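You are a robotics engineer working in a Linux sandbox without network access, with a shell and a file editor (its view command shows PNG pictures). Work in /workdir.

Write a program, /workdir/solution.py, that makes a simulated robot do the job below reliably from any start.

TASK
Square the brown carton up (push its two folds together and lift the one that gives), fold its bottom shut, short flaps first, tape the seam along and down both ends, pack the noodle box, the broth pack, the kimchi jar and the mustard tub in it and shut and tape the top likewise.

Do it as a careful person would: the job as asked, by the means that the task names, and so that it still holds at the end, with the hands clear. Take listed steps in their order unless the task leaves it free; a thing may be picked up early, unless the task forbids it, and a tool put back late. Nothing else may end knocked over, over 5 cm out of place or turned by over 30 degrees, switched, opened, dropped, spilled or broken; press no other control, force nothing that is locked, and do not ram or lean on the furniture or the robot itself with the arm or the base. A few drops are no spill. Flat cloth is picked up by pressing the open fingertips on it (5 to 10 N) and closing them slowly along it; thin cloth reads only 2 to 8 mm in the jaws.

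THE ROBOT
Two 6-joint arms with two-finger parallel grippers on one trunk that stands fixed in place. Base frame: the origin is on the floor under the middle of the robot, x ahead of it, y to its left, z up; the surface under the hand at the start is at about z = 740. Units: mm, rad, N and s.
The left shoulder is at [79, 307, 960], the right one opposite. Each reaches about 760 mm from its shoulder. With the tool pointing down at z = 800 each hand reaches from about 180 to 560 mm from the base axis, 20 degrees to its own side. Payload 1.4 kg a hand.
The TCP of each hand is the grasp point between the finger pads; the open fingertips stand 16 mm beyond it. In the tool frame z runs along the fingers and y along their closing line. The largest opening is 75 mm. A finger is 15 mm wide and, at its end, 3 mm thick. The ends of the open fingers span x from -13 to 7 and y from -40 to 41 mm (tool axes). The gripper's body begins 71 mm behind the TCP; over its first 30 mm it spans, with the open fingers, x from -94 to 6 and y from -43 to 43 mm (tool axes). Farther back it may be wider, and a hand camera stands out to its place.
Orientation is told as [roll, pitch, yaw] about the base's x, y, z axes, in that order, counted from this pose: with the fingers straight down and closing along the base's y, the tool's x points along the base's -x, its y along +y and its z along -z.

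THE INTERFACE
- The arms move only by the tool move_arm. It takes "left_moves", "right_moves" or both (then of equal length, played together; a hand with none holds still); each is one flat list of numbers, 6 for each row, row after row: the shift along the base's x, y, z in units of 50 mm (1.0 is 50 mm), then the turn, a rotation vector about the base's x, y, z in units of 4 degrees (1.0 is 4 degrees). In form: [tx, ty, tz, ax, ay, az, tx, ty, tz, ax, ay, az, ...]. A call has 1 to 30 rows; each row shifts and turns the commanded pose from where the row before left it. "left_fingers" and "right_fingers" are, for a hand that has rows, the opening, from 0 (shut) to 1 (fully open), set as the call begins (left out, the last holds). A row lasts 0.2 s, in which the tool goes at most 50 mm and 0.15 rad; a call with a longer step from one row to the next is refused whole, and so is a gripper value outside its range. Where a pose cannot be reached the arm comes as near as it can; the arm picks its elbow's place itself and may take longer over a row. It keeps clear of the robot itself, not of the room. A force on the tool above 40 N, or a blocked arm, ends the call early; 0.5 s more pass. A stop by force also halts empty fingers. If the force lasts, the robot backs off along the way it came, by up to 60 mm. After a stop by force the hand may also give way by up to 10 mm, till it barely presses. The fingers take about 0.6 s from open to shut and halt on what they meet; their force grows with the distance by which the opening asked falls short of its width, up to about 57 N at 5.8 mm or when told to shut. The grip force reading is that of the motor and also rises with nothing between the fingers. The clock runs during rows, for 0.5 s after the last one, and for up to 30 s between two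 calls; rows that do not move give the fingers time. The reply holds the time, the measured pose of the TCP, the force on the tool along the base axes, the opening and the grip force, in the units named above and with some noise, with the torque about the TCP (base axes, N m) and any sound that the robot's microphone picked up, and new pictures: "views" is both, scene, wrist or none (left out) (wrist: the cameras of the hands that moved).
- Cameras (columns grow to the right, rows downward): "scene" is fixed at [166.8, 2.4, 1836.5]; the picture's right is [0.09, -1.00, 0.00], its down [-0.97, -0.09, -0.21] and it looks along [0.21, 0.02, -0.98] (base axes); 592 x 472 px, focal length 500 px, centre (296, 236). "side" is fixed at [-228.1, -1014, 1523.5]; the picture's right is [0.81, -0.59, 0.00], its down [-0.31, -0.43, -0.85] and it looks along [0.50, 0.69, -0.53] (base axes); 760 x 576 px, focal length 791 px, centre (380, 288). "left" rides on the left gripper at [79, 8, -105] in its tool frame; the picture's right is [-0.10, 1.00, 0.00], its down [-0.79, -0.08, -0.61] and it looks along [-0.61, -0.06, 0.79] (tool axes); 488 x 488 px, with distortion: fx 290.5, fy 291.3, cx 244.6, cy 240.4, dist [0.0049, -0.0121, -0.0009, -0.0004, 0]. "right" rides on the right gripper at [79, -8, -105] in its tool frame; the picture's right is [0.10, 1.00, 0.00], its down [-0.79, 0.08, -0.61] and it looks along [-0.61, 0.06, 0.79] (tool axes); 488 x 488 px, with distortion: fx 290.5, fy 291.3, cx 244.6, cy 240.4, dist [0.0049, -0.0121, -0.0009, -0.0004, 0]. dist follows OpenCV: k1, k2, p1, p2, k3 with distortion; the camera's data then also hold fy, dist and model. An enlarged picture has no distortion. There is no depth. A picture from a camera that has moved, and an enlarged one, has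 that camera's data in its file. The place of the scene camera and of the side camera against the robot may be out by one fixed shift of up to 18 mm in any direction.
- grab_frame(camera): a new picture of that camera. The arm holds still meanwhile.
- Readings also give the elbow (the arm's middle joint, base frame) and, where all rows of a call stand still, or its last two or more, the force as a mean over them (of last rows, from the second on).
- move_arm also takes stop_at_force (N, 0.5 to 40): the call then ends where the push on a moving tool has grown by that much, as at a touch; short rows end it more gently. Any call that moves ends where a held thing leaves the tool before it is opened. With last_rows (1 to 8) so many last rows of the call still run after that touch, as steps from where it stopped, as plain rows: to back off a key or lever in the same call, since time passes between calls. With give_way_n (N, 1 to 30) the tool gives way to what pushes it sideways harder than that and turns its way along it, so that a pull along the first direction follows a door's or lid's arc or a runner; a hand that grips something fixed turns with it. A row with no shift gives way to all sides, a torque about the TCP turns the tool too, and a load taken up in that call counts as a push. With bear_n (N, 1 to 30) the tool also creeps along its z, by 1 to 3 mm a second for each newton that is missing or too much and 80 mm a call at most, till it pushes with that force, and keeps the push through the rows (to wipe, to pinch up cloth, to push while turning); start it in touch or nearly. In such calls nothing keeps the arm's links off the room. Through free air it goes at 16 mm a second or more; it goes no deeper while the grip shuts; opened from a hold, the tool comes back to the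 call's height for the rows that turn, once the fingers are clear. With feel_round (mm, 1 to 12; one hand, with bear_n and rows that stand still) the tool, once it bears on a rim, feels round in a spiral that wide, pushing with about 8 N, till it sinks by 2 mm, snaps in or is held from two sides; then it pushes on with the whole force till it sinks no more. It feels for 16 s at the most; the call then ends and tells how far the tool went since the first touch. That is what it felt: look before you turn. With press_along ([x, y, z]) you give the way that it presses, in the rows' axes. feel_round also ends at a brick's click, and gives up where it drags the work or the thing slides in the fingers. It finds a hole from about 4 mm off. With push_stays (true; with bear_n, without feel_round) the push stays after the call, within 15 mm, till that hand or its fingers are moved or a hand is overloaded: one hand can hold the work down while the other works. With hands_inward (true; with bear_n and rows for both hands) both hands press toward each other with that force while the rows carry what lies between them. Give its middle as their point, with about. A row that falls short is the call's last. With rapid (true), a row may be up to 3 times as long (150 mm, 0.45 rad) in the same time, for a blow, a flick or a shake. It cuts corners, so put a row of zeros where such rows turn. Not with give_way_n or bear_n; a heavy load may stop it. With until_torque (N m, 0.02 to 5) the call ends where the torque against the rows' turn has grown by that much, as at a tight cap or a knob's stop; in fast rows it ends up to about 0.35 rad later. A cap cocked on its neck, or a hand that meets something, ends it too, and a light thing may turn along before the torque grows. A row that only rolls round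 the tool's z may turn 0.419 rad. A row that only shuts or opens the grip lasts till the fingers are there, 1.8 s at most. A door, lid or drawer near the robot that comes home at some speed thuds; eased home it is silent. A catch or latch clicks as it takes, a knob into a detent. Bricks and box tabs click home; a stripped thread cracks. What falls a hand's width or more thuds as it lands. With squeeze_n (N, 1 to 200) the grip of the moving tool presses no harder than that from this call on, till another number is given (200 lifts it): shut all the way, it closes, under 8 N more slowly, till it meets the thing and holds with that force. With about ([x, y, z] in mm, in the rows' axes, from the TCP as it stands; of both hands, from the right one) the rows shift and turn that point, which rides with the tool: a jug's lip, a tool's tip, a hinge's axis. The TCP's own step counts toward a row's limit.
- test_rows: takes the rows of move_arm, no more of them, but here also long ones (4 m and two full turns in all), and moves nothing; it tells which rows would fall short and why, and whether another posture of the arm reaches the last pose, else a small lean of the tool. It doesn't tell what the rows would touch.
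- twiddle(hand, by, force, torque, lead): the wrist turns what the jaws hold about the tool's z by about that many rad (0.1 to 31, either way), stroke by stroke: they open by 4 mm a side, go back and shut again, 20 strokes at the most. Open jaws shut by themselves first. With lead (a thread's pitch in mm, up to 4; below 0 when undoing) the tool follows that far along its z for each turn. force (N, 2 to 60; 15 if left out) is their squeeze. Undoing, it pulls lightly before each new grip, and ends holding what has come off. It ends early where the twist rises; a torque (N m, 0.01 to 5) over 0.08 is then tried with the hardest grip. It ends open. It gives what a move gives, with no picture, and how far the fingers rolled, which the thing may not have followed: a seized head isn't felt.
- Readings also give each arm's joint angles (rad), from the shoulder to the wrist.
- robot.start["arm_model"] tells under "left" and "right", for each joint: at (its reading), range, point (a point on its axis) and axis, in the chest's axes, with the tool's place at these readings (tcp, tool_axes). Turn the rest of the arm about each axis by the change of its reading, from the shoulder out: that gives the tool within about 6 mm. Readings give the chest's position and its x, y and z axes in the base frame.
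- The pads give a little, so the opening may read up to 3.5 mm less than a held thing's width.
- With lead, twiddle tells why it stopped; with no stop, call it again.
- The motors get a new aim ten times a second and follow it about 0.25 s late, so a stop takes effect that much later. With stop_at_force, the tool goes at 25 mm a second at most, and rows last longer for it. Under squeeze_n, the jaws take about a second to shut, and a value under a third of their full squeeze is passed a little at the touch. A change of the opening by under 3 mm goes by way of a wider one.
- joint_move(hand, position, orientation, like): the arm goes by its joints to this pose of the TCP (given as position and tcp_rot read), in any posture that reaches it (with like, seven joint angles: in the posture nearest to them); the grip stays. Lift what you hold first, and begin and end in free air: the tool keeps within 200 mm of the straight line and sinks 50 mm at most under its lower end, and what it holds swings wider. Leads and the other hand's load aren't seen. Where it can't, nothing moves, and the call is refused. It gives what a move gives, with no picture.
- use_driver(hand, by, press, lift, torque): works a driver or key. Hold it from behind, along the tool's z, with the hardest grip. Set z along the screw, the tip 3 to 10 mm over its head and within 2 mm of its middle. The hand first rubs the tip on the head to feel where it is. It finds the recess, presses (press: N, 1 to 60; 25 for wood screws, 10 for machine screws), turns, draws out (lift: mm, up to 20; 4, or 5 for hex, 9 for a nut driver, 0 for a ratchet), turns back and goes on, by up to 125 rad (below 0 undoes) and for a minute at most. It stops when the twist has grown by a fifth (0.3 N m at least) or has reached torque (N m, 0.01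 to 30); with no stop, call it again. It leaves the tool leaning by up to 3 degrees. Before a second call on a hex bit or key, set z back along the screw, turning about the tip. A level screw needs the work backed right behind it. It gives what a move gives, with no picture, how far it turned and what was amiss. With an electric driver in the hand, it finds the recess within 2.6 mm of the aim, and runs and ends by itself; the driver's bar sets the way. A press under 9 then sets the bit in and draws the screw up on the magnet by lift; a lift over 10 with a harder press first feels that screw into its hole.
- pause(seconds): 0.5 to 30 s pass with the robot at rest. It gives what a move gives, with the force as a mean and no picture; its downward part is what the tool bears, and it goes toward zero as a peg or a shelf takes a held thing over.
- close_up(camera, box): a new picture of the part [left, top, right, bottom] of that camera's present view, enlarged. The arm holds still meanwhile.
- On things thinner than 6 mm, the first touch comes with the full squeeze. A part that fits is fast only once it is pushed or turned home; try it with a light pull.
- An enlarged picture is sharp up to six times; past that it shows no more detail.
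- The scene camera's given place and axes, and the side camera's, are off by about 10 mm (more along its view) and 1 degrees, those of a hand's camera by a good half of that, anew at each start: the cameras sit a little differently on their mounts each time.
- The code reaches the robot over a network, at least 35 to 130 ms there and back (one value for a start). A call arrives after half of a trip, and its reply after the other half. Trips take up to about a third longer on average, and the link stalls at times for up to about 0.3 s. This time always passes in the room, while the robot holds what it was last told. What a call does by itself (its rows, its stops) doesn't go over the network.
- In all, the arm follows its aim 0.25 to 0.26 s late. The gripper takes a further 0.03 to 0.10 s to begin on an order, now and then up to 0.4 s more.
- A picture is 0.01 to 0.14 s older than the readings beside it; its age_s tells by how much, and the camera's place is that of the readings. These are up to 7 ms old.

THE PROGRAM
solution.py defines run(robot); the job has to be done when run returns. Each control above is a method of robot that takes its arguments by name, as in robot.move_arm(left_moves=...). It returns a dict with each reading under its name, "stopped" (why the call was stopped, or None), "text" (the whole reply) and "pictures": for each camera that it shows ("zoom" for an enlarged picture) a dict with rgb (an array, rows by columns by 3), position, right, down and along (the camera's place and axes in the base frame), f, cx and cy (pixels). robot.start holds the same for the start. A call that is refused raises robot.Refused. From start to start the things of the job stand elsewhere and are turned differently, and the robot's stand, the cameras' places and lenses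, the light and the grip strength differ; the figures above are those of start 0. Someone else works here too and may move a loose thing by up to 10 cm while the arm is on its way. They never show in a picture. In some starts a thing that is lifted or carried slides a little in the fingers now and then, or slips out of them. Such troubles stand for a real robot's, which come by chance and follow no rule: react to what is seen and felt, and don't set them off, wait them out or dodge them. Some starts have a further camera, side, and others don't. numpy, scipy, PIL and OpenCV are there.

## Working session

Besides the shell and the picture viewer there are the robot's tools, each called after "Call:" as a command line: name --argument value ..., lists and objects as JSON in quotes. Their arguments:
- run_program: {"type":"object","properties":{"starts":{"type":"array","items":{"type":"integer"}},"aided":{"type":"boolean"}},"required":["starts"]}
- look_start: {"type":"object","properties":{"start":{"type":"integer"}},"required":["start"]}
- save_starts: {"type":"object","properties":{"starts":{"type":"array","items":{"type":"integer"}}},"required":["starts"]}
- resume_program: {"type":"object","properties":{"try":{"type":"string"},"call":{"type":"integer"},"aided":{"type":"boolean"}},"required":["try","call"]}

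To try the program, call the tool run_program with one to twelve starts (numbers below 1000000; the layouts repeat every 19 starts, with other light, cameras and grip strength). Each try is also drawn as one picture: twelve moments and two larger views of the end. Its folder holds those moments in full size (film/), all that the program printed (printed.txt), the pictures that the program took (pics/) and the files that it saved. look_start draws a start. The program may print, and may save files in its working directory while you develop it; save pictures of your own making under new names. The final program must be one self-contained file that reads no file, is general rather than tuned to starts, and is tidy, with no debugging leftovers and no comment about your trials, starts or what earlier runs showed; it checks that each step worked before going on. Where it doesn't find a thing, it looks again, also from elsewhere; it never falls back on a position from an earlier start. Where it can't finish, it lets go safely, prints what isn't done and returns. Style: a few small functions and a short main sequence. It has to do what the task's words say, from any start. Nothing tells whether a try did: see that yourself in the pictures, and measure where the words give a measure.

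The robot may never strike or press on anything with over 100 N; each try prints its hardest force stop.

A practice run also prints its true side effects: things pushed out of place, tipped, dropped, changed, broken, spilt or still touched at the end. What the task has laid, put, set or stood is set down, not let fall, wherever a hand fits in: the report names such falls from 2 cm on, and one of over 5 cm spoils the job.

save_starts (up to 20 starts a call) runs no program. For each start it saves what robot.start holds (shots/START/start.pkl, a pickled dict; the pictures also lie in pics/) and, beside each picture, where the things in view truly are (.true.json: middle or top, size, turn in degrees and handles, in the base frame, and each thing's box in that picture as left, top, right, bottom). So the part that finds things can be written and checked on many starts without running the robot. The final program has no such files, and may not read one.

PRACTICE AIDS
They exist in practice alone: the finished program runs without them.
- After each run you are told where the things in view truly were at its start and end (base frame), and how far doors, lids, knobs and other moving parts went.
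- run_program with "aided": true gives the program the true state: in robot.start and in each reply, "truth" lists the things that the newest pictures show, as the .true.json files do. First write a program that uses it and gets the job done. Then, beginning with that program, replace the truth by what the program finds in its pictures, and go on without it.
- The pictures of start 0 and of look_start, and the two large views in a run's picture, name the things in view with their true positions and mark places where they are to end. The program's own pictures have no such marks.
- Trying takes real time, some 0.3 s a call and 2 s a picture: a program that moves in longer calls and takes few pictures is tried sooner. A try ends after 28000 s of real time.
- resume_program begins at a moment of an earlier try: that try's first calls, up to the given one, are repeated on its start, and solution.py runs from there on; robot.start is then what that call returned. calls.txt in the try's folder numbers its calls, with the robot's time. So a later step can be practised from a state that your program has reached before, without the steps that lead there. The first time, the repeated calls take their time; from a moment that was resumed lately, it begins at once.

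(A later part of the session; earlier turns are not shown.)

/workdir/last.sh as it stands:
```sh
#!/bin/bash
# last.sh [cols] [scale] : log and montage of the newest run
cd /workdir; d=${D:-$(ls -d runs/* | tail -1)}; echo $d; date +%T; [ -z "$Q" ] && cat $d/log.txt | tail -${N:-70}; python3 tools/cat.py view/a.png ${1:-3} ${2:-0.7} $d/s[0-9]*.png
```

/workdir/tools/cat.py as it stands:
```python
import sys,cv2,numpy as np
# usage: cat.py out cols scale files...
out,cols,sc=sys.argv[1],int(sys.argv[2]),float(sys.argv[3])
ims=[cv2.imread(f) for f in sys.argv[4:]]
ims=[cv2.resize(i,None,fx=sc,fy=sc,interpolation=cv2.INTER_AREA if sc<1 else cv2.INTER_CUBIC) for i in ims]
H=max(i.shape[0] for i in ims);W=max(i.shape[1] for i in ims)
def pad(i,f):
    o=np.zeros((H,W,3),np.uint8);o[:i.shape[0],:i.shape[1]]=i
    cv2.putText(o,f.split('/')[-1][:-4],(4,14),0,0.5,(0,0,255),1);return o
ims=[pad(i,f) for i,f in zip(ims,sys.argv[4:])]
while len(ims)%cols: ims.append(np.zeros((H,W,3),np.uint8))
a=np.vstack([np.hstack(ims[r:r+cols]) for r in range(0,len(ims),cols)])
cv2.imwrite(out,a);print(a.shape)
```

```bash
cd /workdir && ls && ls exp src tools runs | head -200
```

```text
build.sh
exp
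last.sh
lg.sh
pics
runs
shots
solution.py
src
start0
tools
view
exp:
boxlib.py
c1.py
e1.py
e2.py
e3.py
e4.py
e5.py
e6.py
e7.py
e8.py
f1.py
f2.py
flaplib.py
fliplib.py
g1.py
g2.py
g3.py
g4.py
gunlib.py
holdlib.py
kin_old.py
motion_old.py
r1.py
r2.py
r3.py
rolllib.py
sq.py
t1.py
t2.py
t3.py
t4.py
t5.py
t6.py
tapelib.py

runs:
002_start0
003_start7
004_start7
005_start6
006_start6
007_start8
008_start6
009_start6
010_start0
011_start6
012_start6
013_start15
014_start0
015_start6
016_start6
017_start6
018_start6
019_start6
020_start6
021_start6
022_start6
023_start6
024_start6
025_start6
026_start6
027_start6
028_start6
029_start6
030_start6
031_start6
032_start6
033_start6
034_start6
035_start6
036_start6
037_start6
038_start6
039_start6
040_start6
041_start6
042_start6
043_start6
044_start6
045_start6
046_start6
047_start6
048_start6
049_start6
050_start6
051_start6
052_start6
053_start6
054_start6
055_start6
056_start6
057_start6
058_start6
059_start6

src:
dev.py
kin.py
motion.py

tools:
cat.py
chk.py
coll.py
lay.py
layouts.py
m.py
pinchkin.py
plat.py
rect.py
rollkin.py
rollkin2.py
stiff.py
t.py
tapekin.py
tapekin2.py
tapekin3.py
tapekin4.py
top.py
```

```bash
cd /workdir && cat src/kin.py src/motion.py src/dev.py build.sh lg.sh
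```

```text
import numpy as np
import cv2
from scipy.spatial.transform import Rotation

TABLE = 740.0
X, Y, Z = np.eye(3)
DOWN = np.diag([-1.0, 1.0, -1.0])
RAD = np.pi / 180


def vec(*a):
    return np.array(a, float)


def unit(v):
    return np.asarray(v, float) / np.linalg.norm(v)


def turn(axis, deg):
    return cv2.Rodrigues(unit(axis) * deg * RAD)[0]


def rotvec(R):
    return Rotation.from_matrix(R).as_rotvec()


def aim(z, x):
    """Tool axes with the fingers along z and the camera's side toward x."""
    z = unit(z)
    x = unit(x - np.dot(x, z) * z)
    return np.column_stack([x, np.cross(z, x), z])


SHOULDER = {'left': vec(60, 300, 960), 'right': vec(60, -300, 960)}
LINKS = [(Z, 20 * X), (Y, 264 * Z), (Y, 252.2 * Z), (Y, 73.9 * Z), (X, 0 * Z), (Z, vec(44, 0, 166.3))]
LIMITS = np.array([[-2.5, 2.5], [-1.536, 2.06], [0.21, 2.814], [-1.296, 1.776], [-1.536, 1.536], [-2.06, 2.06]])


def chain(side, q):
    """Axis and place of each joint, and the tool's pose, at these joint angles."""
    p, R, hinges = SHOULDER[side], np.eye(3), []
    for (axis, link), angle in zip(LINKS, q):
        hinges.append((R @ axis, p))
        R = R @ turn(axis, angle / RAD)
        p = p + R @ link
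    return hinges, (p, R)


def joints(side, p, R):
    """The six joint angles for a tool pose, elbow up; the arm is stretched where the pose is too far."""
    w = p - R @ LINKS[5][1] - SHOULDER[side]
    azimuth = np.arctan2(w[1], w[0])
    L = turn(Z, -azimuth / RAD) @ R
    pitch = np.arctan2(L[0, 2], L[2, 2]) % (2 * np.pi)
    r = np.hypot(w[0], w[1]) - 20 - 73.9 * np.sin(pitch)
    h = w[2] - 73.9 * np.cos(pitch)
    bend = np.arccos(np.clip((r * r + h * h - 264.0 ** 2 - 252.2 ** 2) / (2 * 264.0 * 252.2), -1, 1))
    lift = np.arctan2(r, h) - np.arctan2(252.2 * np.sin(bend), 264.0 + 252.2 * np.cos(bend))
    across = vec(np.cos(pitch), 0, -np.sin(pitch))
    roll = np.arctan2(-across @ L[:, 1], across @ L[:, 0])
    return vec(azimuth, lift, bend, pitch - lift - bend, -np.arcsin(L[1, 2]), roll)


def slack(side, p, R):
    """How far (rad) the tightest joint is from its end at this pose; below 0: out of reach."""
    q = joints(side, p, R)
    return min((q - LIMITS[:, 0]).min(), (LIMITS[:, 1] - q).min())


TIP = vec(-3, 0, 16)
TCP = vec(0, 0, 0)
STIFFNESS = vec(400, 400, 400, 13, 10.5, 10) * 1000


class Failed(Exception):
    """A step of the job could not be done."""


class Hand:
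    """One arm. Its joints are springs, so it is aimed past where it is to be by what its loads bend it."""

    def __init__(self, rig, side):
        self.rig, self.side = rig, side
        self.weight, self.centre = 0.0, TCP
        self.sync()

    def read(self, name):
        return np.array(self.rig.last[self.side + '_' + name], float)

    @property
    def at(self):
        return self.read('position')

    @property
    def axes(self):
        return Rotation.from_euler('xyz', self.read('tcp_rot')).as_matrix() @ DOWN

    @property
    def force(self):
        return self.read('force')

    @property
    def width(self):
        return float(self.read('grip_width'))

    def where(self, point=TIP):
        return self.at + self.axes @ point

    def pose(self, P, R, push=TCP, point=TIP):
        """The aim that brings a point of the tool to P, with axes R, while it pushes there with this force."""
        p = P - R @ point
        q = joints(self.side, p, R)
        hinges, (reached, _) = chain(self.side, q)
        forces = [(P, push), (p + R @ self.centre, self.weight * Z)]
        torques = vec(*[sum(axis @ np.cross(at - place, f) for at, f in forces) for axis, place in hinges])
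        bent, R = chain(self.side, q + torques / STIFFNESS)[1]
        return p + bent - reached, R

    def swing(self, goal, steps=8):
        """The aims on the way to a goal when each joint turns evenly."""
        a, b = joints(self.side, self.p, self.R), joints(self.side, *goal)
        return [chain(self.side, a + (b - a) * k / steps)[1] for k in range(1, steps)] + [goal]

    def sync(self):
        """Work the aim out from the readings; right only where the tool touches nothing."""
        self.p, self.R = self.pose(self.at, self.axes, point=TCP)

    def go(self, *aims, fingers=None, **options):
        return self.rig.play({self: list(aims)}, {self: fingers}, **options)

    def shift(self, d, **options):
        return self.go((self.p + d, self.R), **options)

    def settle(self, P, R, point=TIP, **options):
        """Bring a point of the free tool closely to P."""
        self.go(self.pose(P, R, point=point), **options)
        self.sync()
        self.go(self.pose(P, R, point=point), speed=60)

    def touch(self, d, force=4):
        """Feel along d; True where the tool met something."""
        return not self.shift(d, speed=15, stop_at_force=force)

    def bear(self, P, R, push, point=TIP, tries=6):
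        """From P on, go the way of a push until something takes it; where the point then is, or None."""
        way = unit(push)
        for _ in range(tries):
            self.go(self.pose(P, R, push, point), speed=50)
            gone = (self.where(point) - P) @ way
            give = (self.p + self.R @ point - self.pose(P, R, point=point)[0] - self.pose(P, R, point=point)[1] @ point) @ way
            if gone < 0.35 * give:
                return self.where(point)
            P = P + gone * way

    def leave(self, d, **options):
        """Go by d into free air."""
        self.shift(d, **options)
        self.sync()

    def grip(self, opening, rows=4, **options):
        return self.go(*[(self.p, self.R)] * rows, fingers=opening, **options)


class Rig:
    def __init__(self, robot):
        self.robot, self.last = robot, robot.start
        self.left, self.right = Hand(self, 'left'), Hand(self, 'right')

    def play(self, paths, fingers=None, speed=200.0, spin=35.0, **options):
        """Take the hands through their aims together (mm/s, degrees/s). True if nothing stopped them."""
        tracks = self.tracks(paths, speed, spin)
        count = len(next(iter(tracks.values()))) - 1
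        for first in range(0, count, 30):
            call = dict(options)
            for hand, track in tracks.items():
                part = track[first:first + 31]
                call[hand.side + '_moves'] = [float(v) for (p0, R0), (p1, R1) in zip(part, part[1:])
                                              for v in np.r_[(p1 - p0) / 50, rotvec(R1 @ R0.T) / (4 * RAD)]]
                if fingers and fingers.get(hand) is not None:
                    call[hand.side + '_fingers'] = float(np.clip(fingers[hand], 0, 1))
                hand.p, hand.R = part[-1]
            self.last = self.robot.move_arm(**call)
            stopped = self.last['stopped'] or 'out of reach' in self.last['text']
            if stopped:
                for hand in tracks:
                    hand.sync()
            TRACE(self, list(tracks))
            if stopped:
                return False
        return True

    @staticmethod
    def tracks(paths, speed, spin):
        tracks = {hand: [(hand.p, hand.R)] for hand in paths}
        for k in range(max(map(len, paths.values()))):
            legs = {hand: (tracks[hand][-1], path[min(k, len(path) - 1)]) for hand, path in paths.items()}
            rows = max(max(np.linalg.norm(p1 - p0) / speed, np.linalg.norm(rotvec(R1 @ R0.T)) / (spin * RAD))
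                       for (p0, R0), (p1, R1) in legs.values())
            rows = max(1, int(np.ceil(rows / 0.2 - 1e-6)))
            for hand, ((p0, R0), (p1, R1)) in legs.items():
                w = rotvec(R1 @ R0.T)
                tracks[hand] += [(p0 + (p1 - p0) * t, Rotation.from_rotvec(w * t).as_matrix() @ R0)
                                 for t in np.arange(1, rows + 1) / rows]
        return tracks


# ---- development helpers
import json, pickle
np.set_printoptions(precision=1, suppress=True, linewidth=200)
_LOG = open('log.txt', 'a')
def log(*a):
    print(*a, file=_LOG, flush=True)
def TRACE(rig, hands):
    r = rig.last
    s = ' | '.join('%s p%s e%s er%.1f F%s w%.1f sl%.2f' % (h.side[0], np.round(h.at).astype(int), np.round(h.at - h.p), np.linalg.norm(rotvec(h.axes @ h.R.T)) / RAD, np.round(h.force), h.width, slack(h.side, h.p, h.R)) for h in hands)
    log('  t%.1f' % r['t'], s, ('STOP ' + str(r['stopped'])[:110]) if r['stopped'] else '')
    extra = [l for l in r['text'].split('\n') if any(k in l for k in ('sound', 'short', 'heard', 'slid', 'click', 'thud'))]
    if extra: log('     !', ' / '.join(extra)[:250])
TRUTH = {}
def truth(r):
    T = {t['name'].replace('brown carton ', ''): t for t in r.get('truth', [])}
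    TRUTH.update(T)
    return T
def tlog(T, tag=''):
    s = []
    for n in ('right wall', 'left wall', 'back wall'):
        if n in T: s.append('%s=%.0f' % (n[0] + 'W', T[n]['now']))
    for e in ('bottom', 'top'):
        for n in ('left', 'right', 'front', 'back'):
            k = '%s %s flap' % (n, e)
            if k in T: s.append('%s=%.0f' % (n[0] + e[0].upper(), T[k]['now']))
    for k in T:
        if k in ('brown carton', 'red tape gun'): s.append('%s %s yaw%s tilt%s' % (k, T[k]['centre'], T[k]['yaw'], T[k]['tilt']))
        elif 'tape' in k or 'strip' in k: s.append(str(T[k]))
    log('TRUTH', tag, ' '.join(s))
def snap(rig, tag, cam='side', box=None):
    r = rig.robot.grab_frame(camera=cam) if box is None else rig.robot.close_up(camera=cam, box=[float(b) for b in box])
    pic = r['pictures']['zoom' if box is not None else cam]
    snap.n += 1
    cv2.imwrite('s%02d_%s.png' % (snap.n, tag), pic['rgb'][..., ::-1])
    T = truth(r); tlog(T, tag)
    return T, pic
snap.n = 0
def _proj(pic, P):
    d = np.asarray(P, float) - pic['position']
    return vec(pic['cx'] + pic['f'] * (d @ pic['right']) / (d @ pic['along']), pic['cy'] + pic['f'] * (d @ pic['down']) / (d @ pic['along']))
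_CAMS = {}
def zoom(rig, tag, P, size=250, cam='side'):
    if cam not in _CAMS:
        _CAMS[cam] = rig.robot.start['pictures'].get(cam) or rig.robot.grab_frame(camera=cam)['pictures'][cam]
    pic = _CAMS[cam]
    c = _proj(pic, P); h = size * pic['f'] / ((np.asarray(P) - pic['position']) @ pic['along'])
    H, W = pic['rgb'].shape[:2]; hw, hh = min(h * W / H, W / 2), min(h, H / 2)
    c = np.clip(c, [hw, hh], [W - hw, H - hh])
    return snap(rig, tag, cam, [c[0] - hw, c[1] - hh, c[0] + hw, c[1] + hh])
def tip_at(h): return h.at + h.axes @ vec(-3, 0, 16)

def wz(rig, tag, cam, P, size):
    _CAMS[cam] = rig.robot.grab_frame(camera=cam)['pictures'][cam]
    T, pic = zoom(rig, tag, P, size, cam)
    pickle.dump(pic, open(tag + '.pkl', 'wb'))
    return T
def quiet():
    global TRACE
    TRACE = lambda *a: None
#!/bin/bash
# build.sh files... : concatenates src files into solution.py
cd /workdir; cat src/kin.py src/motion.py src/dev.py "$@" > solution.py; python3 -m py_compile solution.py; rm -rf __pycache__
#!/bin/bash
/workdir/last.sh "$@" | sed 's/ sl0.[3-9][0-9]//g; s/ sl1.[0-9]*//g; s/red tape gun/gun/; s/ e\[[^]]*\]//g; s/\.0,/,/g; s/\.0\]/]/g; s/w0.0//g; s/\. / /g; s/  */ /g; s/the force on the tool changed.*/touch/' | sed "s/ [lrfb][WBT]=-\?0\b//g" | cut -c1-${W:-170}
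```

```bash
cd /workdir && for f in gunlib flaplib boxlib tapelib fliplib rolllib r2 sq; do echo "#### $f"; cat exp/$f.py; done; cat last.sh; tail -5 runs/059_start6/calls.txt | cut -c1-200
```

```text
#### gunlib
ROLL, ROLLER = vec(130, 26, 0), vec(234, -35, 0)
def gun_axes(t, g):
    u = -Z*np.cos(g*RAD) - t*np.sin(g*RAD); v = Z*np.sin(g*RAD) - t*np.cos(g*RAD)
    return np.column_stack([u, v, np.cross(u, v)])
HOLD = aim(vec(0.4, 0, -1), X)
GRIP = vec(50, 0, -2)
class Gun:
    def __init__(self, R):
        self.R = R; self.hold = HOLD; self.point = HOLD.T @ (ROLLER - GRIP)
        R.weight, R.centre = 3.8, HOLD.T @ (vec(118, 10, 0) - GRIP); R.sync()
    def pose(self, P, g, push=TCP, t=Y):
        return self.R.pose(P, gun_axes(t, g) @ self.hold, push, self.point)
    def roller(self): return self.R.where(self.point)
    def true(self, T, fix=False, t=Y):
        g = T['red tape gun']; H = vec(*g['handles'][0]); G = self.R.axes @ self.hold.T
        a, b = unit(G @ vec(93.7, 17.6, 0)), unit(vec(*g['centre']) - H)
        G = Rotation.from_rotvec(np.cross(a, b)).as_matrix() @ G
        P = H + G @ ROLLER
        log('roller true', P, 'read', self.roller(), 'g %.0f' % (np.arctan2(-G[:, 0] @ t, -G[2, 0]) / RAD), 'lean %.0f' % (G[:, 0] @ np.cross(t, Z) / RAD))
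        if fix: self.hold = G.T @ self.R.axes; self.point = self.R.axes.T @ (P - self.R.at)
def gun_truth(rig):
    for cam in ('right', 'side', 'scene'):
        T = truth(rig.robot.grab_frame(camera=cam))
        log(cam, len(T), 'red tape gun' in T)
        if 'red tape gun' in T: break
    g = T['red tape gun']
    return vec(*g['handles'][0]), turn(Z, g['yaw'])
def take_gun(rig):
    R = rig.right
    R.go((vec(380, -400, 930), DOWN), fingers=0.8)
    H, G = gun_truth(rig)
    N = G @ aim(-Z, -X)
    R.go((H + G @ vec(25, 0, 70), N))
    R.shift(-68 * Z, speed=80)
    R.grip(0, rows=5)
    R.shift(15 * Z, speed=40)
    c = H + G @ ROLL
    def at(a): 
        Q = turn(Z, a); return c + Q @ (R.p - c), Q @ R.R
    R.go(*[at(a) for a in range(10, 51, 10)])
    R.shift(-16 * Z, speed=40)
    R.grip(0.8); R.shift(100 * Z)
    R.go((R.p, turn(Z, -90) @ R.R), (R.p, turn(Z, -180) @ R.R), spin=42)
    H, G = gun_truth(rig)
    N = G @ HOLD
    P = H + G @ GRIP
    R.go((P + 70 * Z, N))
    R.shift(-70 * Z, speed=80)
    R.grip(0, rows=5)
    R.shift(150 * Z, speed=100)
    return Gun(R)
#### flaplib
def lean(inward, phi, theta=90, spin=0):
    a = turn(Y, theta) @ X
    z = np.cos(phi * RAD) * a + np.sin(phi * RAD) * inward
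    return turn(z, spin) @ aim(z, -inward)

def both(rig, f, steps, fingers=None, **o):
    return rig.play({h: [f(h, s, *k) for k in steps] for h, s in ((rig.left, 1), (rig.right, -1))}, fingers, **o)

def short_flaps(rig, top, deep=160, look=None):
    def at(h, s, deg, r=56):
        P = top + vec(2, s * (110 - r * np.sin(deg * RAD)), -4 + r * np.cos(deg * RAD))
        n = vec(0, s * np.cos(deg * RAD), np.sin(deg * RAD))
        R = lean(-s * Y, np.interp(deg, (0, 90, 135, 160), (42, 40, 30, 18)), np.interp(deg, (-25, 40), (78, 87)))
        return h.pose(P + 8 * n, R, -np.interp(deg, (-5, 15), (0, 3)) * n)
    rig.play({h: h.swing(at(h, s, -20, 100)) for h, s in ((rig.left, 1), (rig.right, -1))}, {rig.left: 0.65, rig.right: 0.65})
    both(rig, at, [(-25, 60), (0,), (20,)], speed=80)
    if look: look('s20')
    both(rig, at, [(40,)], speed=80)
    if look: look('s40')
    both(rig, at, [(65,), (90,)], speed=80)
    if look: look('s90')
    both(rig, at, [(110,), (130,)], speed=80)
    if look: look('s130')
    both(rig, at, [(145,), (deep,)], speed=80)
    if look: look('sdeep')
    rig.robot.pause(seconds=3)
    both(rig, at, [(135,), (110,), (90,), (45,), (10, 110)], speed=120)
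    if look: look('sfree')

def tilt(a, b):
    return unit((np.tan(a * RAD), np.tan(b * RAD), -1))

def long_flaps(rig, top, look=None):
    def at(h, s, d, z, force=0, y=0):
        deg = np.degrees(np.arctan2(max(d + 7, 0), z))
        n = vec(s * np.cos(deg * RAD), 0, np.sin(deg * RAD))
        P = top + vec(s * (75 - d), y * (s > 0), z + (y / 3) * (s < 0))
        R = aim(tilt(np.interp(deg, (0, 60), (3, -10)), np.interp(deg, (0, 90), (-64, -50))), -X) if s > 0 else turn(Y, -np.interp(deg, (0, 60), (38, 52))) @ DOWN
        return h.pose(P, R, -force * n)
    rig.play({h: h.swing(at(h, s, -35, 60, 0, 150)) for h, s in ((rig.left, 1), (rig.right, -1))}, {rig.left: 0, rig.right: 1})
    both(rig, at, [(-28, 56)], speed=150)
    if look: look('l-22')
    both(rig, at, [(-7, 56), (0, 56, 3), (15, 55, 6)], speed=60)
    if look: look('l20')
    both(rig, at, [(42, 50, 6)], speed=60)
    if look: look('l45')
    both(rig, at, [(48, 30, 6), (46, 8, 7)], speed=60)
    if look: look('l90')
    rig.robot.pause(seconds=2)
    both(rig, at, [(40, 30, 2), (25, 55), (5, 100)], speed=100)
    if look: look('lfree')
#### boxlib
class Box:
    def __init__(self, centre, azimuth, top):
        self.centre, self.azimuth, self.top = vec(*centre), azimuth, top
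    @property
    def along(self): return turn(Z, self.azimuth) @ X
    @property
    def across(self): return np.cross(Z, self.along)
    def at(self, a=0, b=0, z=0): return vec(*self.centre, self.top + z) + a * self.along + b * self.across

def swivel(rig, box, centre, azimuth, force, look=None):
    def at(h, s, k, gap, push, z=-25):
        b = Box(box.centre + (vec(*centre) - box.centre) * k, box.azimuth + (azimuth - box.azimuth) * k, box.top)
        phi, th = (32, 15) if s > 0 else (27, np.interp(b.azimuth, (90, 145), (22, 52)))
        zt = unit(-Z - s * b.along * np.tan(phi * RAD) - b.across * np.tan(th * RAD))
        R = turn(zt, 25 * (s > 0)) @ aim(zt, b.across)
        return h.pose(b.at(s * (116 + gap), 0, z), R, -s * push * b.along)
    rig.play({h: h.swing(at(h, s, 0, 40, 0, 90)) for h, s in ((rig.left, 1), (rig.right, -1))}, {rig.left: 0, rig.right: 0})
    both(rig, at, [(0, 20, 0)])
    both(rig, at, [(0, 0, 0), (0, 0, force)], speed=40)
    if look: look('grip')
    both(rig, at, [(k / 6, 0, force) for k in range(1, 7)], speed=90)
    if look: look('turned')
    mid = (rig.left.where() + rig.right.where()) / 2
    log('mid', mid, 'span', np.linalg.norm(rig.left.where() - rig.right.where()))
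    both(rig, at, [(1, 0, 0), (1, 20, 0)], speed=50)
    both(rig, at, [(1, 40, 0, 90)])
    box.centre, box.azimuth = vec(*centre), azimuth
#### tapelib
def heard(rig): return ' '.join(l for l in rig.last['text'].split('\n') if 'heard' in l)
def hold1(rig, box, a=20, force=22):
    L = rig.left
    R = lean(-box.along, 42)
    L.go(*L.swing(L.pose(box.at(a, 0, 110), R)), fingers=1)
    L.go(L.pose(box.at(a, 0, 55), R), L.pose(box.at(a, 0, 25), R, -5 * Z), L.pose(box.at(a, 0, 12), R, -10 * Z), speed=60)
    L.go(L.pose(box.at(a, 0, 0), R, -force * Z), fingers=0.55, speed=25)
R2 = lean(turn(Z, -97) @ X, 42)
def unhold(rig, box):
    L = rig.left
    R1 = lean(-box.along, 42)
    L.go(L.pose(box.at(20, 0, 0), R1), L.pose(box.at(20, 0, 35), R1), L.pose(box.at(-20, -125, 35), R2), speed=120)
def hold2(rig, box, force=22):
    L = rig.left
    L.go(L.pose(box.at(-35, -20, 25), R2))
    L.go(L.pose(box.at(-35, -20, 2), R2), L.pose(box.at(-35, -20, 0), R2, -force * Z), speed=50)

def tape(rig, gun, box, look):
    R = rig.right
    def axes(g): return gun_axes(box.along, g) @ gun.hold
    def go(*steps, **o): R.go(*[R.pose(P, axes(g), point=gun.point) for P, g in steps], **o)
    def local(P): 
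        d = P - box.at()
        return vec(d @ box.along, d @ box.across, d[2])
    sides = []
    for a in (50, -70):
        go((box.at(a, 130, -18), 20))
        P = R.bear(box.at(a, 118, -18), axes(20), -2.5 * box.across, gun.point)
        sides.append(P); log('side', local(P), R.force)
        go((P + 15 * box.across, 20), speed=80)
    look('side')
    d = sides[0] - sides[1]
    seam = Box(box.centre, np.degrees(np.arctan2(d[1], d[0])), box.top)
    seam.centre = seam.centre + (((sides[0] - seam.at()) @ seam.across - HALFGUN - 78.5) * seam.across)[:2]
    box = seam; log('seam', box.centre, box.azimuth)
    drift = np.zeros(3)
    def run_along(points, normal, force=6.5):
        nonlocal drift
        drift = drift - (drift @ normal) * normal
        start = gun.roller()
        for P, g in points:
            P = P + ((gun.roller() - P) @ normal) * normal
            R.go(R.pose(P - drift, axes(g), -force * normal, gun.point), speed=60)
            miss = gun.roller() - P
            drift = np.clip(drift + 0.5 * (miss - (miss @ normal) * normal), -15, 15)
            log('  at', local(gun.roller()), 'want', local(P), 'F', vec(R.force @ box.along, R.force @ box.across, R.force[2]), heard(rig), rig.last['stopped'] or '')
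            if abs((gun.roller() - start) @ normal) > 25: raise Failed('off')
    go((box.at(-160, 90, -10), 10), (box.at(-160, 0, -40), 10))
    P = R.bear(box.at(-135, 0, -40), axes(10), 2.5 * box.along, gun.point)
    log('wall', local(P)); a0 = local(P)[0] + 123.5
    run_along([(box.at(0, 0, z), 10) for z in (-42, -33, -24, -15, -7)], -box.along)
    look('wall')
    go((box.at(a0 - 126, 0, -5), 10), (box.at(a0 - 126, 0, 22), 14), (box.at(a0 - 106, 0, 24), 18), speed=70)
    P = R.bear(box.at(a0 - 106, 0, 15), axes(18), -3 * Z, gun.point)
    log('top', local(P), heard(rig))
    run_along([(box.at(a0 + a), 18) for a in (-106, -95, -84, -73)], Z)
    look('top1')
    unhold(rig, box)
    run_along([(box.at(a0 + a), np.interp(a, (-20, 55), (18, 40))) for a in range(-57, 56, 16)], Z)
    look('mid')
    hold2(rig, box)
    run_along([(box.at(a0 + a), 40) for a in (68, 81, 94, 106)], Z)
    look('top2')
    z0 = local(gun.roller())[2] - 9.5
    go((box.at(a0 + 108, 0, z0 + 22), 43), (box.at(a0 + 140, 0, z0 + 22), 50), (box.at(a0 + 140, 0, z0 - 22), 50), speed=70)
    drift = gun.roller() - box.at(a0 + 140, 0, z0 - 22)
    log('hang', drift)
    look('over')
    P = R.bear(box.at(a0 + 122, 0, z0 - 22) - drift, axes(50), -1.5 * box.along, gun.point, 3)
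    log('end', local(P), heard(rig))
    run_along([(box.at(0, 0, z0 - 18), 50)], box.along, 3.5)
    run_along([(box.at(0, 0, z0 + z), 50) for z in (-16, -24, -32, -40, -48)], box.along)
    look('end')
    run_along([(box.at(0, 0, z0 - 48), g) for g in (44, 36, 28, 20)], box.along, 4)
    look('cut')
    go((gun.roller() + 20 * box.along, 25)); log(heard(rig))
    go((gun.roller() + 110 * Z, 30)); log(heard(rig))
    look('away')
    return box, a0, z0
HALFGUN = 23
#### fliplib
def pivot_axes(s, theta, phi=36, spin=25):
    a = turn(Y, theta) @ X
    z = np.cos(phi * RAD) * a - s * np.sin(phi * RAD) * Y
    return turn(z, -s * spin) @ aim(z, np.cross(Y, a))
def flip(rig, box, x1, force=5, look=None):
    x0, y = box.centre
    def at(h, s, x, z, theta, gap=0, push=force):
        return h.pose(vec(x, y + s * (116 + gap), TABLE + z), pivot_axes(s, theta), -s * push * Y)
    xa, xb = x0 - 25, x1 + 25
    rig.play({h: h.swing(at(h, s, xa, 250, 55, 40, 0)) for h, s in ((rig.left, 1), (rig.right, -1))}, {rig.left: 0, rig.right: 0})
    both(rig, at, [(xa, 92, 55, 20, 0)])
    both(rig, at, [(xa, 92, 55, 0, 0), (xa, 92, 55)], speed=40)
    if look: look('grip')
    both(rig, at, [(xa + 10, 125, 62)], speed=40)
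    if look: look('125')
    both(rig, at, [(xa + 15, 145, 75)], speed=30)
    if look: look('145')
    both(rig, at, [(xb - 66, 165, 100)], speed=30)
    if look: look('165')
    both(rig, at, [(xb - 60, 145, 100), (xb - 30, 128, 100)], speed=30)
    if look: look('128')
    both(rig, at, [(xb, 99, 100)], speed=30)
    if look: look('down')
    both(rig, at, [(xb, 99, 100, 0, 0), (xb, 105, 100, 25, 0)], speed=50)
    both(rig, at, [(xb, 250, 75, 50, 0)])
#### rolllib
HALF = 113.5
def leaning(inward, phi, theta, face=1):
    a = turn(Y, theta) @ X
    return aim(np.cos(phi * RAD) * a + np.sin(phi * RAD) * inward, face * a)

def roll(rig, c, c1, outline, spot, look=None):
    """c: wall centre before; c1: xy after; outline: corners (x, z) about the centre; spot: where the hands press"""
    L, R = rig.left, rig.right
    def poses(t, gap, force, lift):
        Q = turn(Y, t)
        z = TABLE - min((Q @ vec(x, 0, z))[2] for x, z in outline) + lift
        mid = vec(*(c[:2] + (c1[:2] - c[:2]) * t / 90), z) + Q @ spot
        return {L: L.pose(mid + (HALF + gap) * Y, leaning(-Y, 56, 36 + t), -force * Y),
                R: R.pose(mid - (HALF + gap) * Y, leaning(Y, 48, 24 + t * 0.97, -1), force * Y)}
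    def play(steps, fingers=None, **o):
        ps = [poses(*s) for s in steps]
        return rig.play({h: [p[h] for p in ps] for h in (L, R)}, fingers, **o)
    first = poses(0, 50, 0, 90)
    rig.play({h: h.swing(first[h]) for h in (L, R)}, {L: 50 / 75, R: 0})
    play([(0, 20, 0, 0)])
    L.sync(); R.sync()
    play([(0, 0, 0, 0), (0, 0, 6, 0)], speed=40)
    if look: look('grip')
    play([(0, 0, 6, 10)] + [(t, 0, 6, 12) for t in range(9, 46, 9)], speed=100)
    if look: look('half')
    play([(t, 0, 6, 12) for t in range(54, 91, 9)], speed=100)
    if look: look('air')
    play([(90, 0, 6, -1)], speed=30)
    play([(90, 0, 0, -1), (90, 25, 0, 0)], speed=40)
    if look: look('down')
    play([(60, 60, 0, 60)])

def stand_up(rig, c, c1, below, look=None):
    """Pinch the upper long flap of the lying carton (centre c) and stand it on its far end, `below` under its centre, at c1."""
    L = rig.left
    def axes(th):
        a = turn(Y, th) @ X
        z = unit(a - Y)
        return aim(z, a + Y)
    def pose(edge, body, hand, lift=0):
        hinge = edge + turn(Y, body) @ vec(-below - 56, 0, 155) + lift * Z
        return L.pose(hinge - 52 * turn(Y, hand) @ X + 45 * Y, axes(hand), point=TCP)
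    edge = vec(c[0] + below, c[1], TABLE)
    E = edge + vec(-below - 131, 45, 155)
    P = E + turn(Y, 45) @ vec(20, 0, 26)
    back = -60 * axes(45)[:, 2]
    L.go(*L.swing(L.pose(P + back + 30 * Z, axes(45), point=TCP)), L.pose(P + back, axes(45), point=TCP), fingers=1)
    L.go(L.pose(P, axes(45), point=TCP), speed=100)
    if look: look('in')
    L.go(pose(edge, 8, 45), fingers=0, speed=70)
    if look: look('grip')
    edge1 = vec(c1[0] - 78, c1[1], TABLE)
    L.go(pose(edge, 20, 45, 5), pose(edge, 35, 48, 20), pose(edge1, 55, 68, 20), speed=120)
    if look: look('half')
    L.go(pose(edge1, 60, 72, 0), pose(edge1, 70, 78, -1), pose(edge1, 80, 81, -1), pose(edge1, 90, 84, 0), speed=70)
    if look: look('up')
    L.grip(0.5)
    L.shift(-60 * L.R[:, 2])
#### r2
def run(robot):
    rig = Rig(robot); L, R = rig.left, rig.right
    box = Box((410, -125), 147, 927)
    gun = Gun(R)
    L.p, L.R = L.pose(box.at(-35, -20, 0), R2, -22 * Z)
    def look(tag): zoom(rig, tag, box.at(0, 0, -60), 260, 'side')
    L.go(L.pose(box.at(-35, -20, 2), R2), L.pose(box.at(-35, -60, 50), R2), speed=100)
    L.go(*L.swing((vec(380, 250, 1000), aim((0.3, -0.3, -1), -X))))
    R.go(gun.pose(box.at(-60, 190, 110), 25, t=box.along))
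    N = turn(Z, 51) @ HOLD; P = vec(492, -448, 767)
    R.go(*R.swing(R.pose(P + 150 * Z, N, point=TCP), 12))
    R.go(R.pose(P + 15 * Z, N, point=TCP), speed=120)
    R.weight = 0
    R.go(R.pose(P, N, point=TCP), speed=40)
    R.grip(0.8); R.shift(120 * Z)
    zoom(rig, 'tape', box.at(0, 0, -20), 130, 'side')
    zoom(rig, 'tape', box.at(0, 0, -20), 130, 'scene')
    swivel(rig, box, (380, -100), 90, 4)
    look('back')
    zoom(rig, 'tape', box.at(0, 0, -20), 130, 'side')
    zoom(rig, 'tape', box.at(0, 0, -20), 130, 'scene')
    roll(rig, vec(380, -100, 871), vec(440, -100, 0), [(x, z) for x in (-78.5, 78.5) for z in (59.5, -131)], vec(0, 0, 8), look)
    look('lying')
#### sq
LONG, SHORT, HIGH, FLAP, CARD = 220.0, 150.0, 112.0, 75.0, 3.5

def arc(side, deg):
    """Where the right fold is, from where it lay, with the carton opened by deg."""
    return SHORT * ((np.cos(2 * RAD) - np.cos(deg * RAD)) * side + (np.sin(deg * RAD) - np.sin(2 * RAD)) * Z)

def diagonal(side, deg):
    return unit((LONG + SHORT * np.cos(deg * RAD)) * side - SHORT * np.sin(deg * RAD) * Z)

def pry(rig, left_fold, side, RL, RR):
    L, R = rig.left, rig.right
    right_fold = left_fold - (LONG + SHORT) * side
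    rig.play({L: [tip(left_fold + 10 * side + h * Z, RL) for h in (150, 22)], R: [tip(right_fold - 12 * side + h * Z, RR) for h in (150, 25)]}, {L: 4 / 75, R: 0})
    R.touch(-45 * Z)
    floor = R.tip[2]
    R.leave(20 * Z)
    L.touch(-45 * Z)
    L.grip(None, rows=10, bear_n=15, push_stays=True)
    P = right_fold - 12 * side
    for height in (8.3, 9.5, 7.0):
        P[2] = floor + height
        R.go(tip(P, RR), speed=60); R.settle(P, RR)
        R.touch(45 * side, 3)
        P0 = R.tip
        R.go(tip(P0, RR, 22 * side), speed=40)
        a = R.tip @ side
        R.go(*[tip(P0 + arc(side, d), RR, 22 * diagonal(side, d)) for d in (4, 7, 12, 20)], speed=20)
        log('height', height, 'adv', R.tip @ side - a, P0, R.tip, R.force)
        if R.tip @ side - a > 5.5: return P0
        R.go(tip(P0, RR, 10 * side), tip(P0 - 10 * side, RR), speed=40)
        R.leave(15 * Z)
        P = P0 - 10 * side

def run(robot):
    rig = Rig(robot); L, R = rig.left, rig.right
    side = Y
    RL, RR = aim((0.3, -.38, -0.85), -X), aim((0.3, .38, -0.85), -X)
    P0 = pry(rig, vec(392, 75, TABLE), side, RL, RR)
    C = (392, -100, 800)
    zoom(rig, 'a20', C)
    R.go(*[tip(P0 + arc(side, d), RR, np.interp(d, (20, 40), (18, 7)) * diagonal(side, d)) for d in range(25, 71, 5)], speed=60)
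    zoom(rig, 'a70', C)
    L.leave(20 * Z)
    zoom(rig, 'lift', C)
    s = -70 * side
    rig.play({L: [(L.p + s, L.R)], R: [(R.p + s, R.R)]}, speed=60)
    P0 = P0 + s
    R.go(*[tip(P0 + arc(side, d), RR, 5 * diagonal(side, d) - np.interp(d, (70, 90), (0, 8)) * Z) for d in range(75, 91, 5)], speed=60)
    zoom(rig, 'a90', C)
    L.leave(25 * side + 40 * Z); L.shift(100 * side + 120 * Z)
    zoom(rig, 'gone', C)
    def over(d): return tip(P0 + arc(side, d), RR, -np.interp(d, (90, 140), (8, 4)) * Z + np.interp(d, (90, 140), (2.5, 0)) * side)
    R.go(*[over(d) for d in range(95, 136, 5)], speed=60)
    zoom(rig, 'a135', C)
    robot.pause(seconds=6)
    R.go(*[tip(P0 + arc(side, d), RR, -np.interp(d, (90, 135), (0, 5)) * Z) for d in range(130, 89, -5)], speed=60)
    zoom(rig, 'back', C)
    R.leave(40 * Z)
    zoom(rig, 'free', C)
#!/bin/bash
# last.sh [cols] [scale] : log and montage of the newest run
cd /workdir; d=${D:-$(ls -d runs/* | tail -1)}; echo $d; date +%T; [ -z "$Q" ] && cat $d/log.txt | tail -${N:-70}; python3 tools/cat.py view/a.png ${1:-3} ${2:-0.7} $d/s[0-9]*.png
200 278.5 s move_arm
201 278.6 s close_up
202 280.2 s move_arm
203 281.6 s move_arm
204 281.6 s close_up
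```

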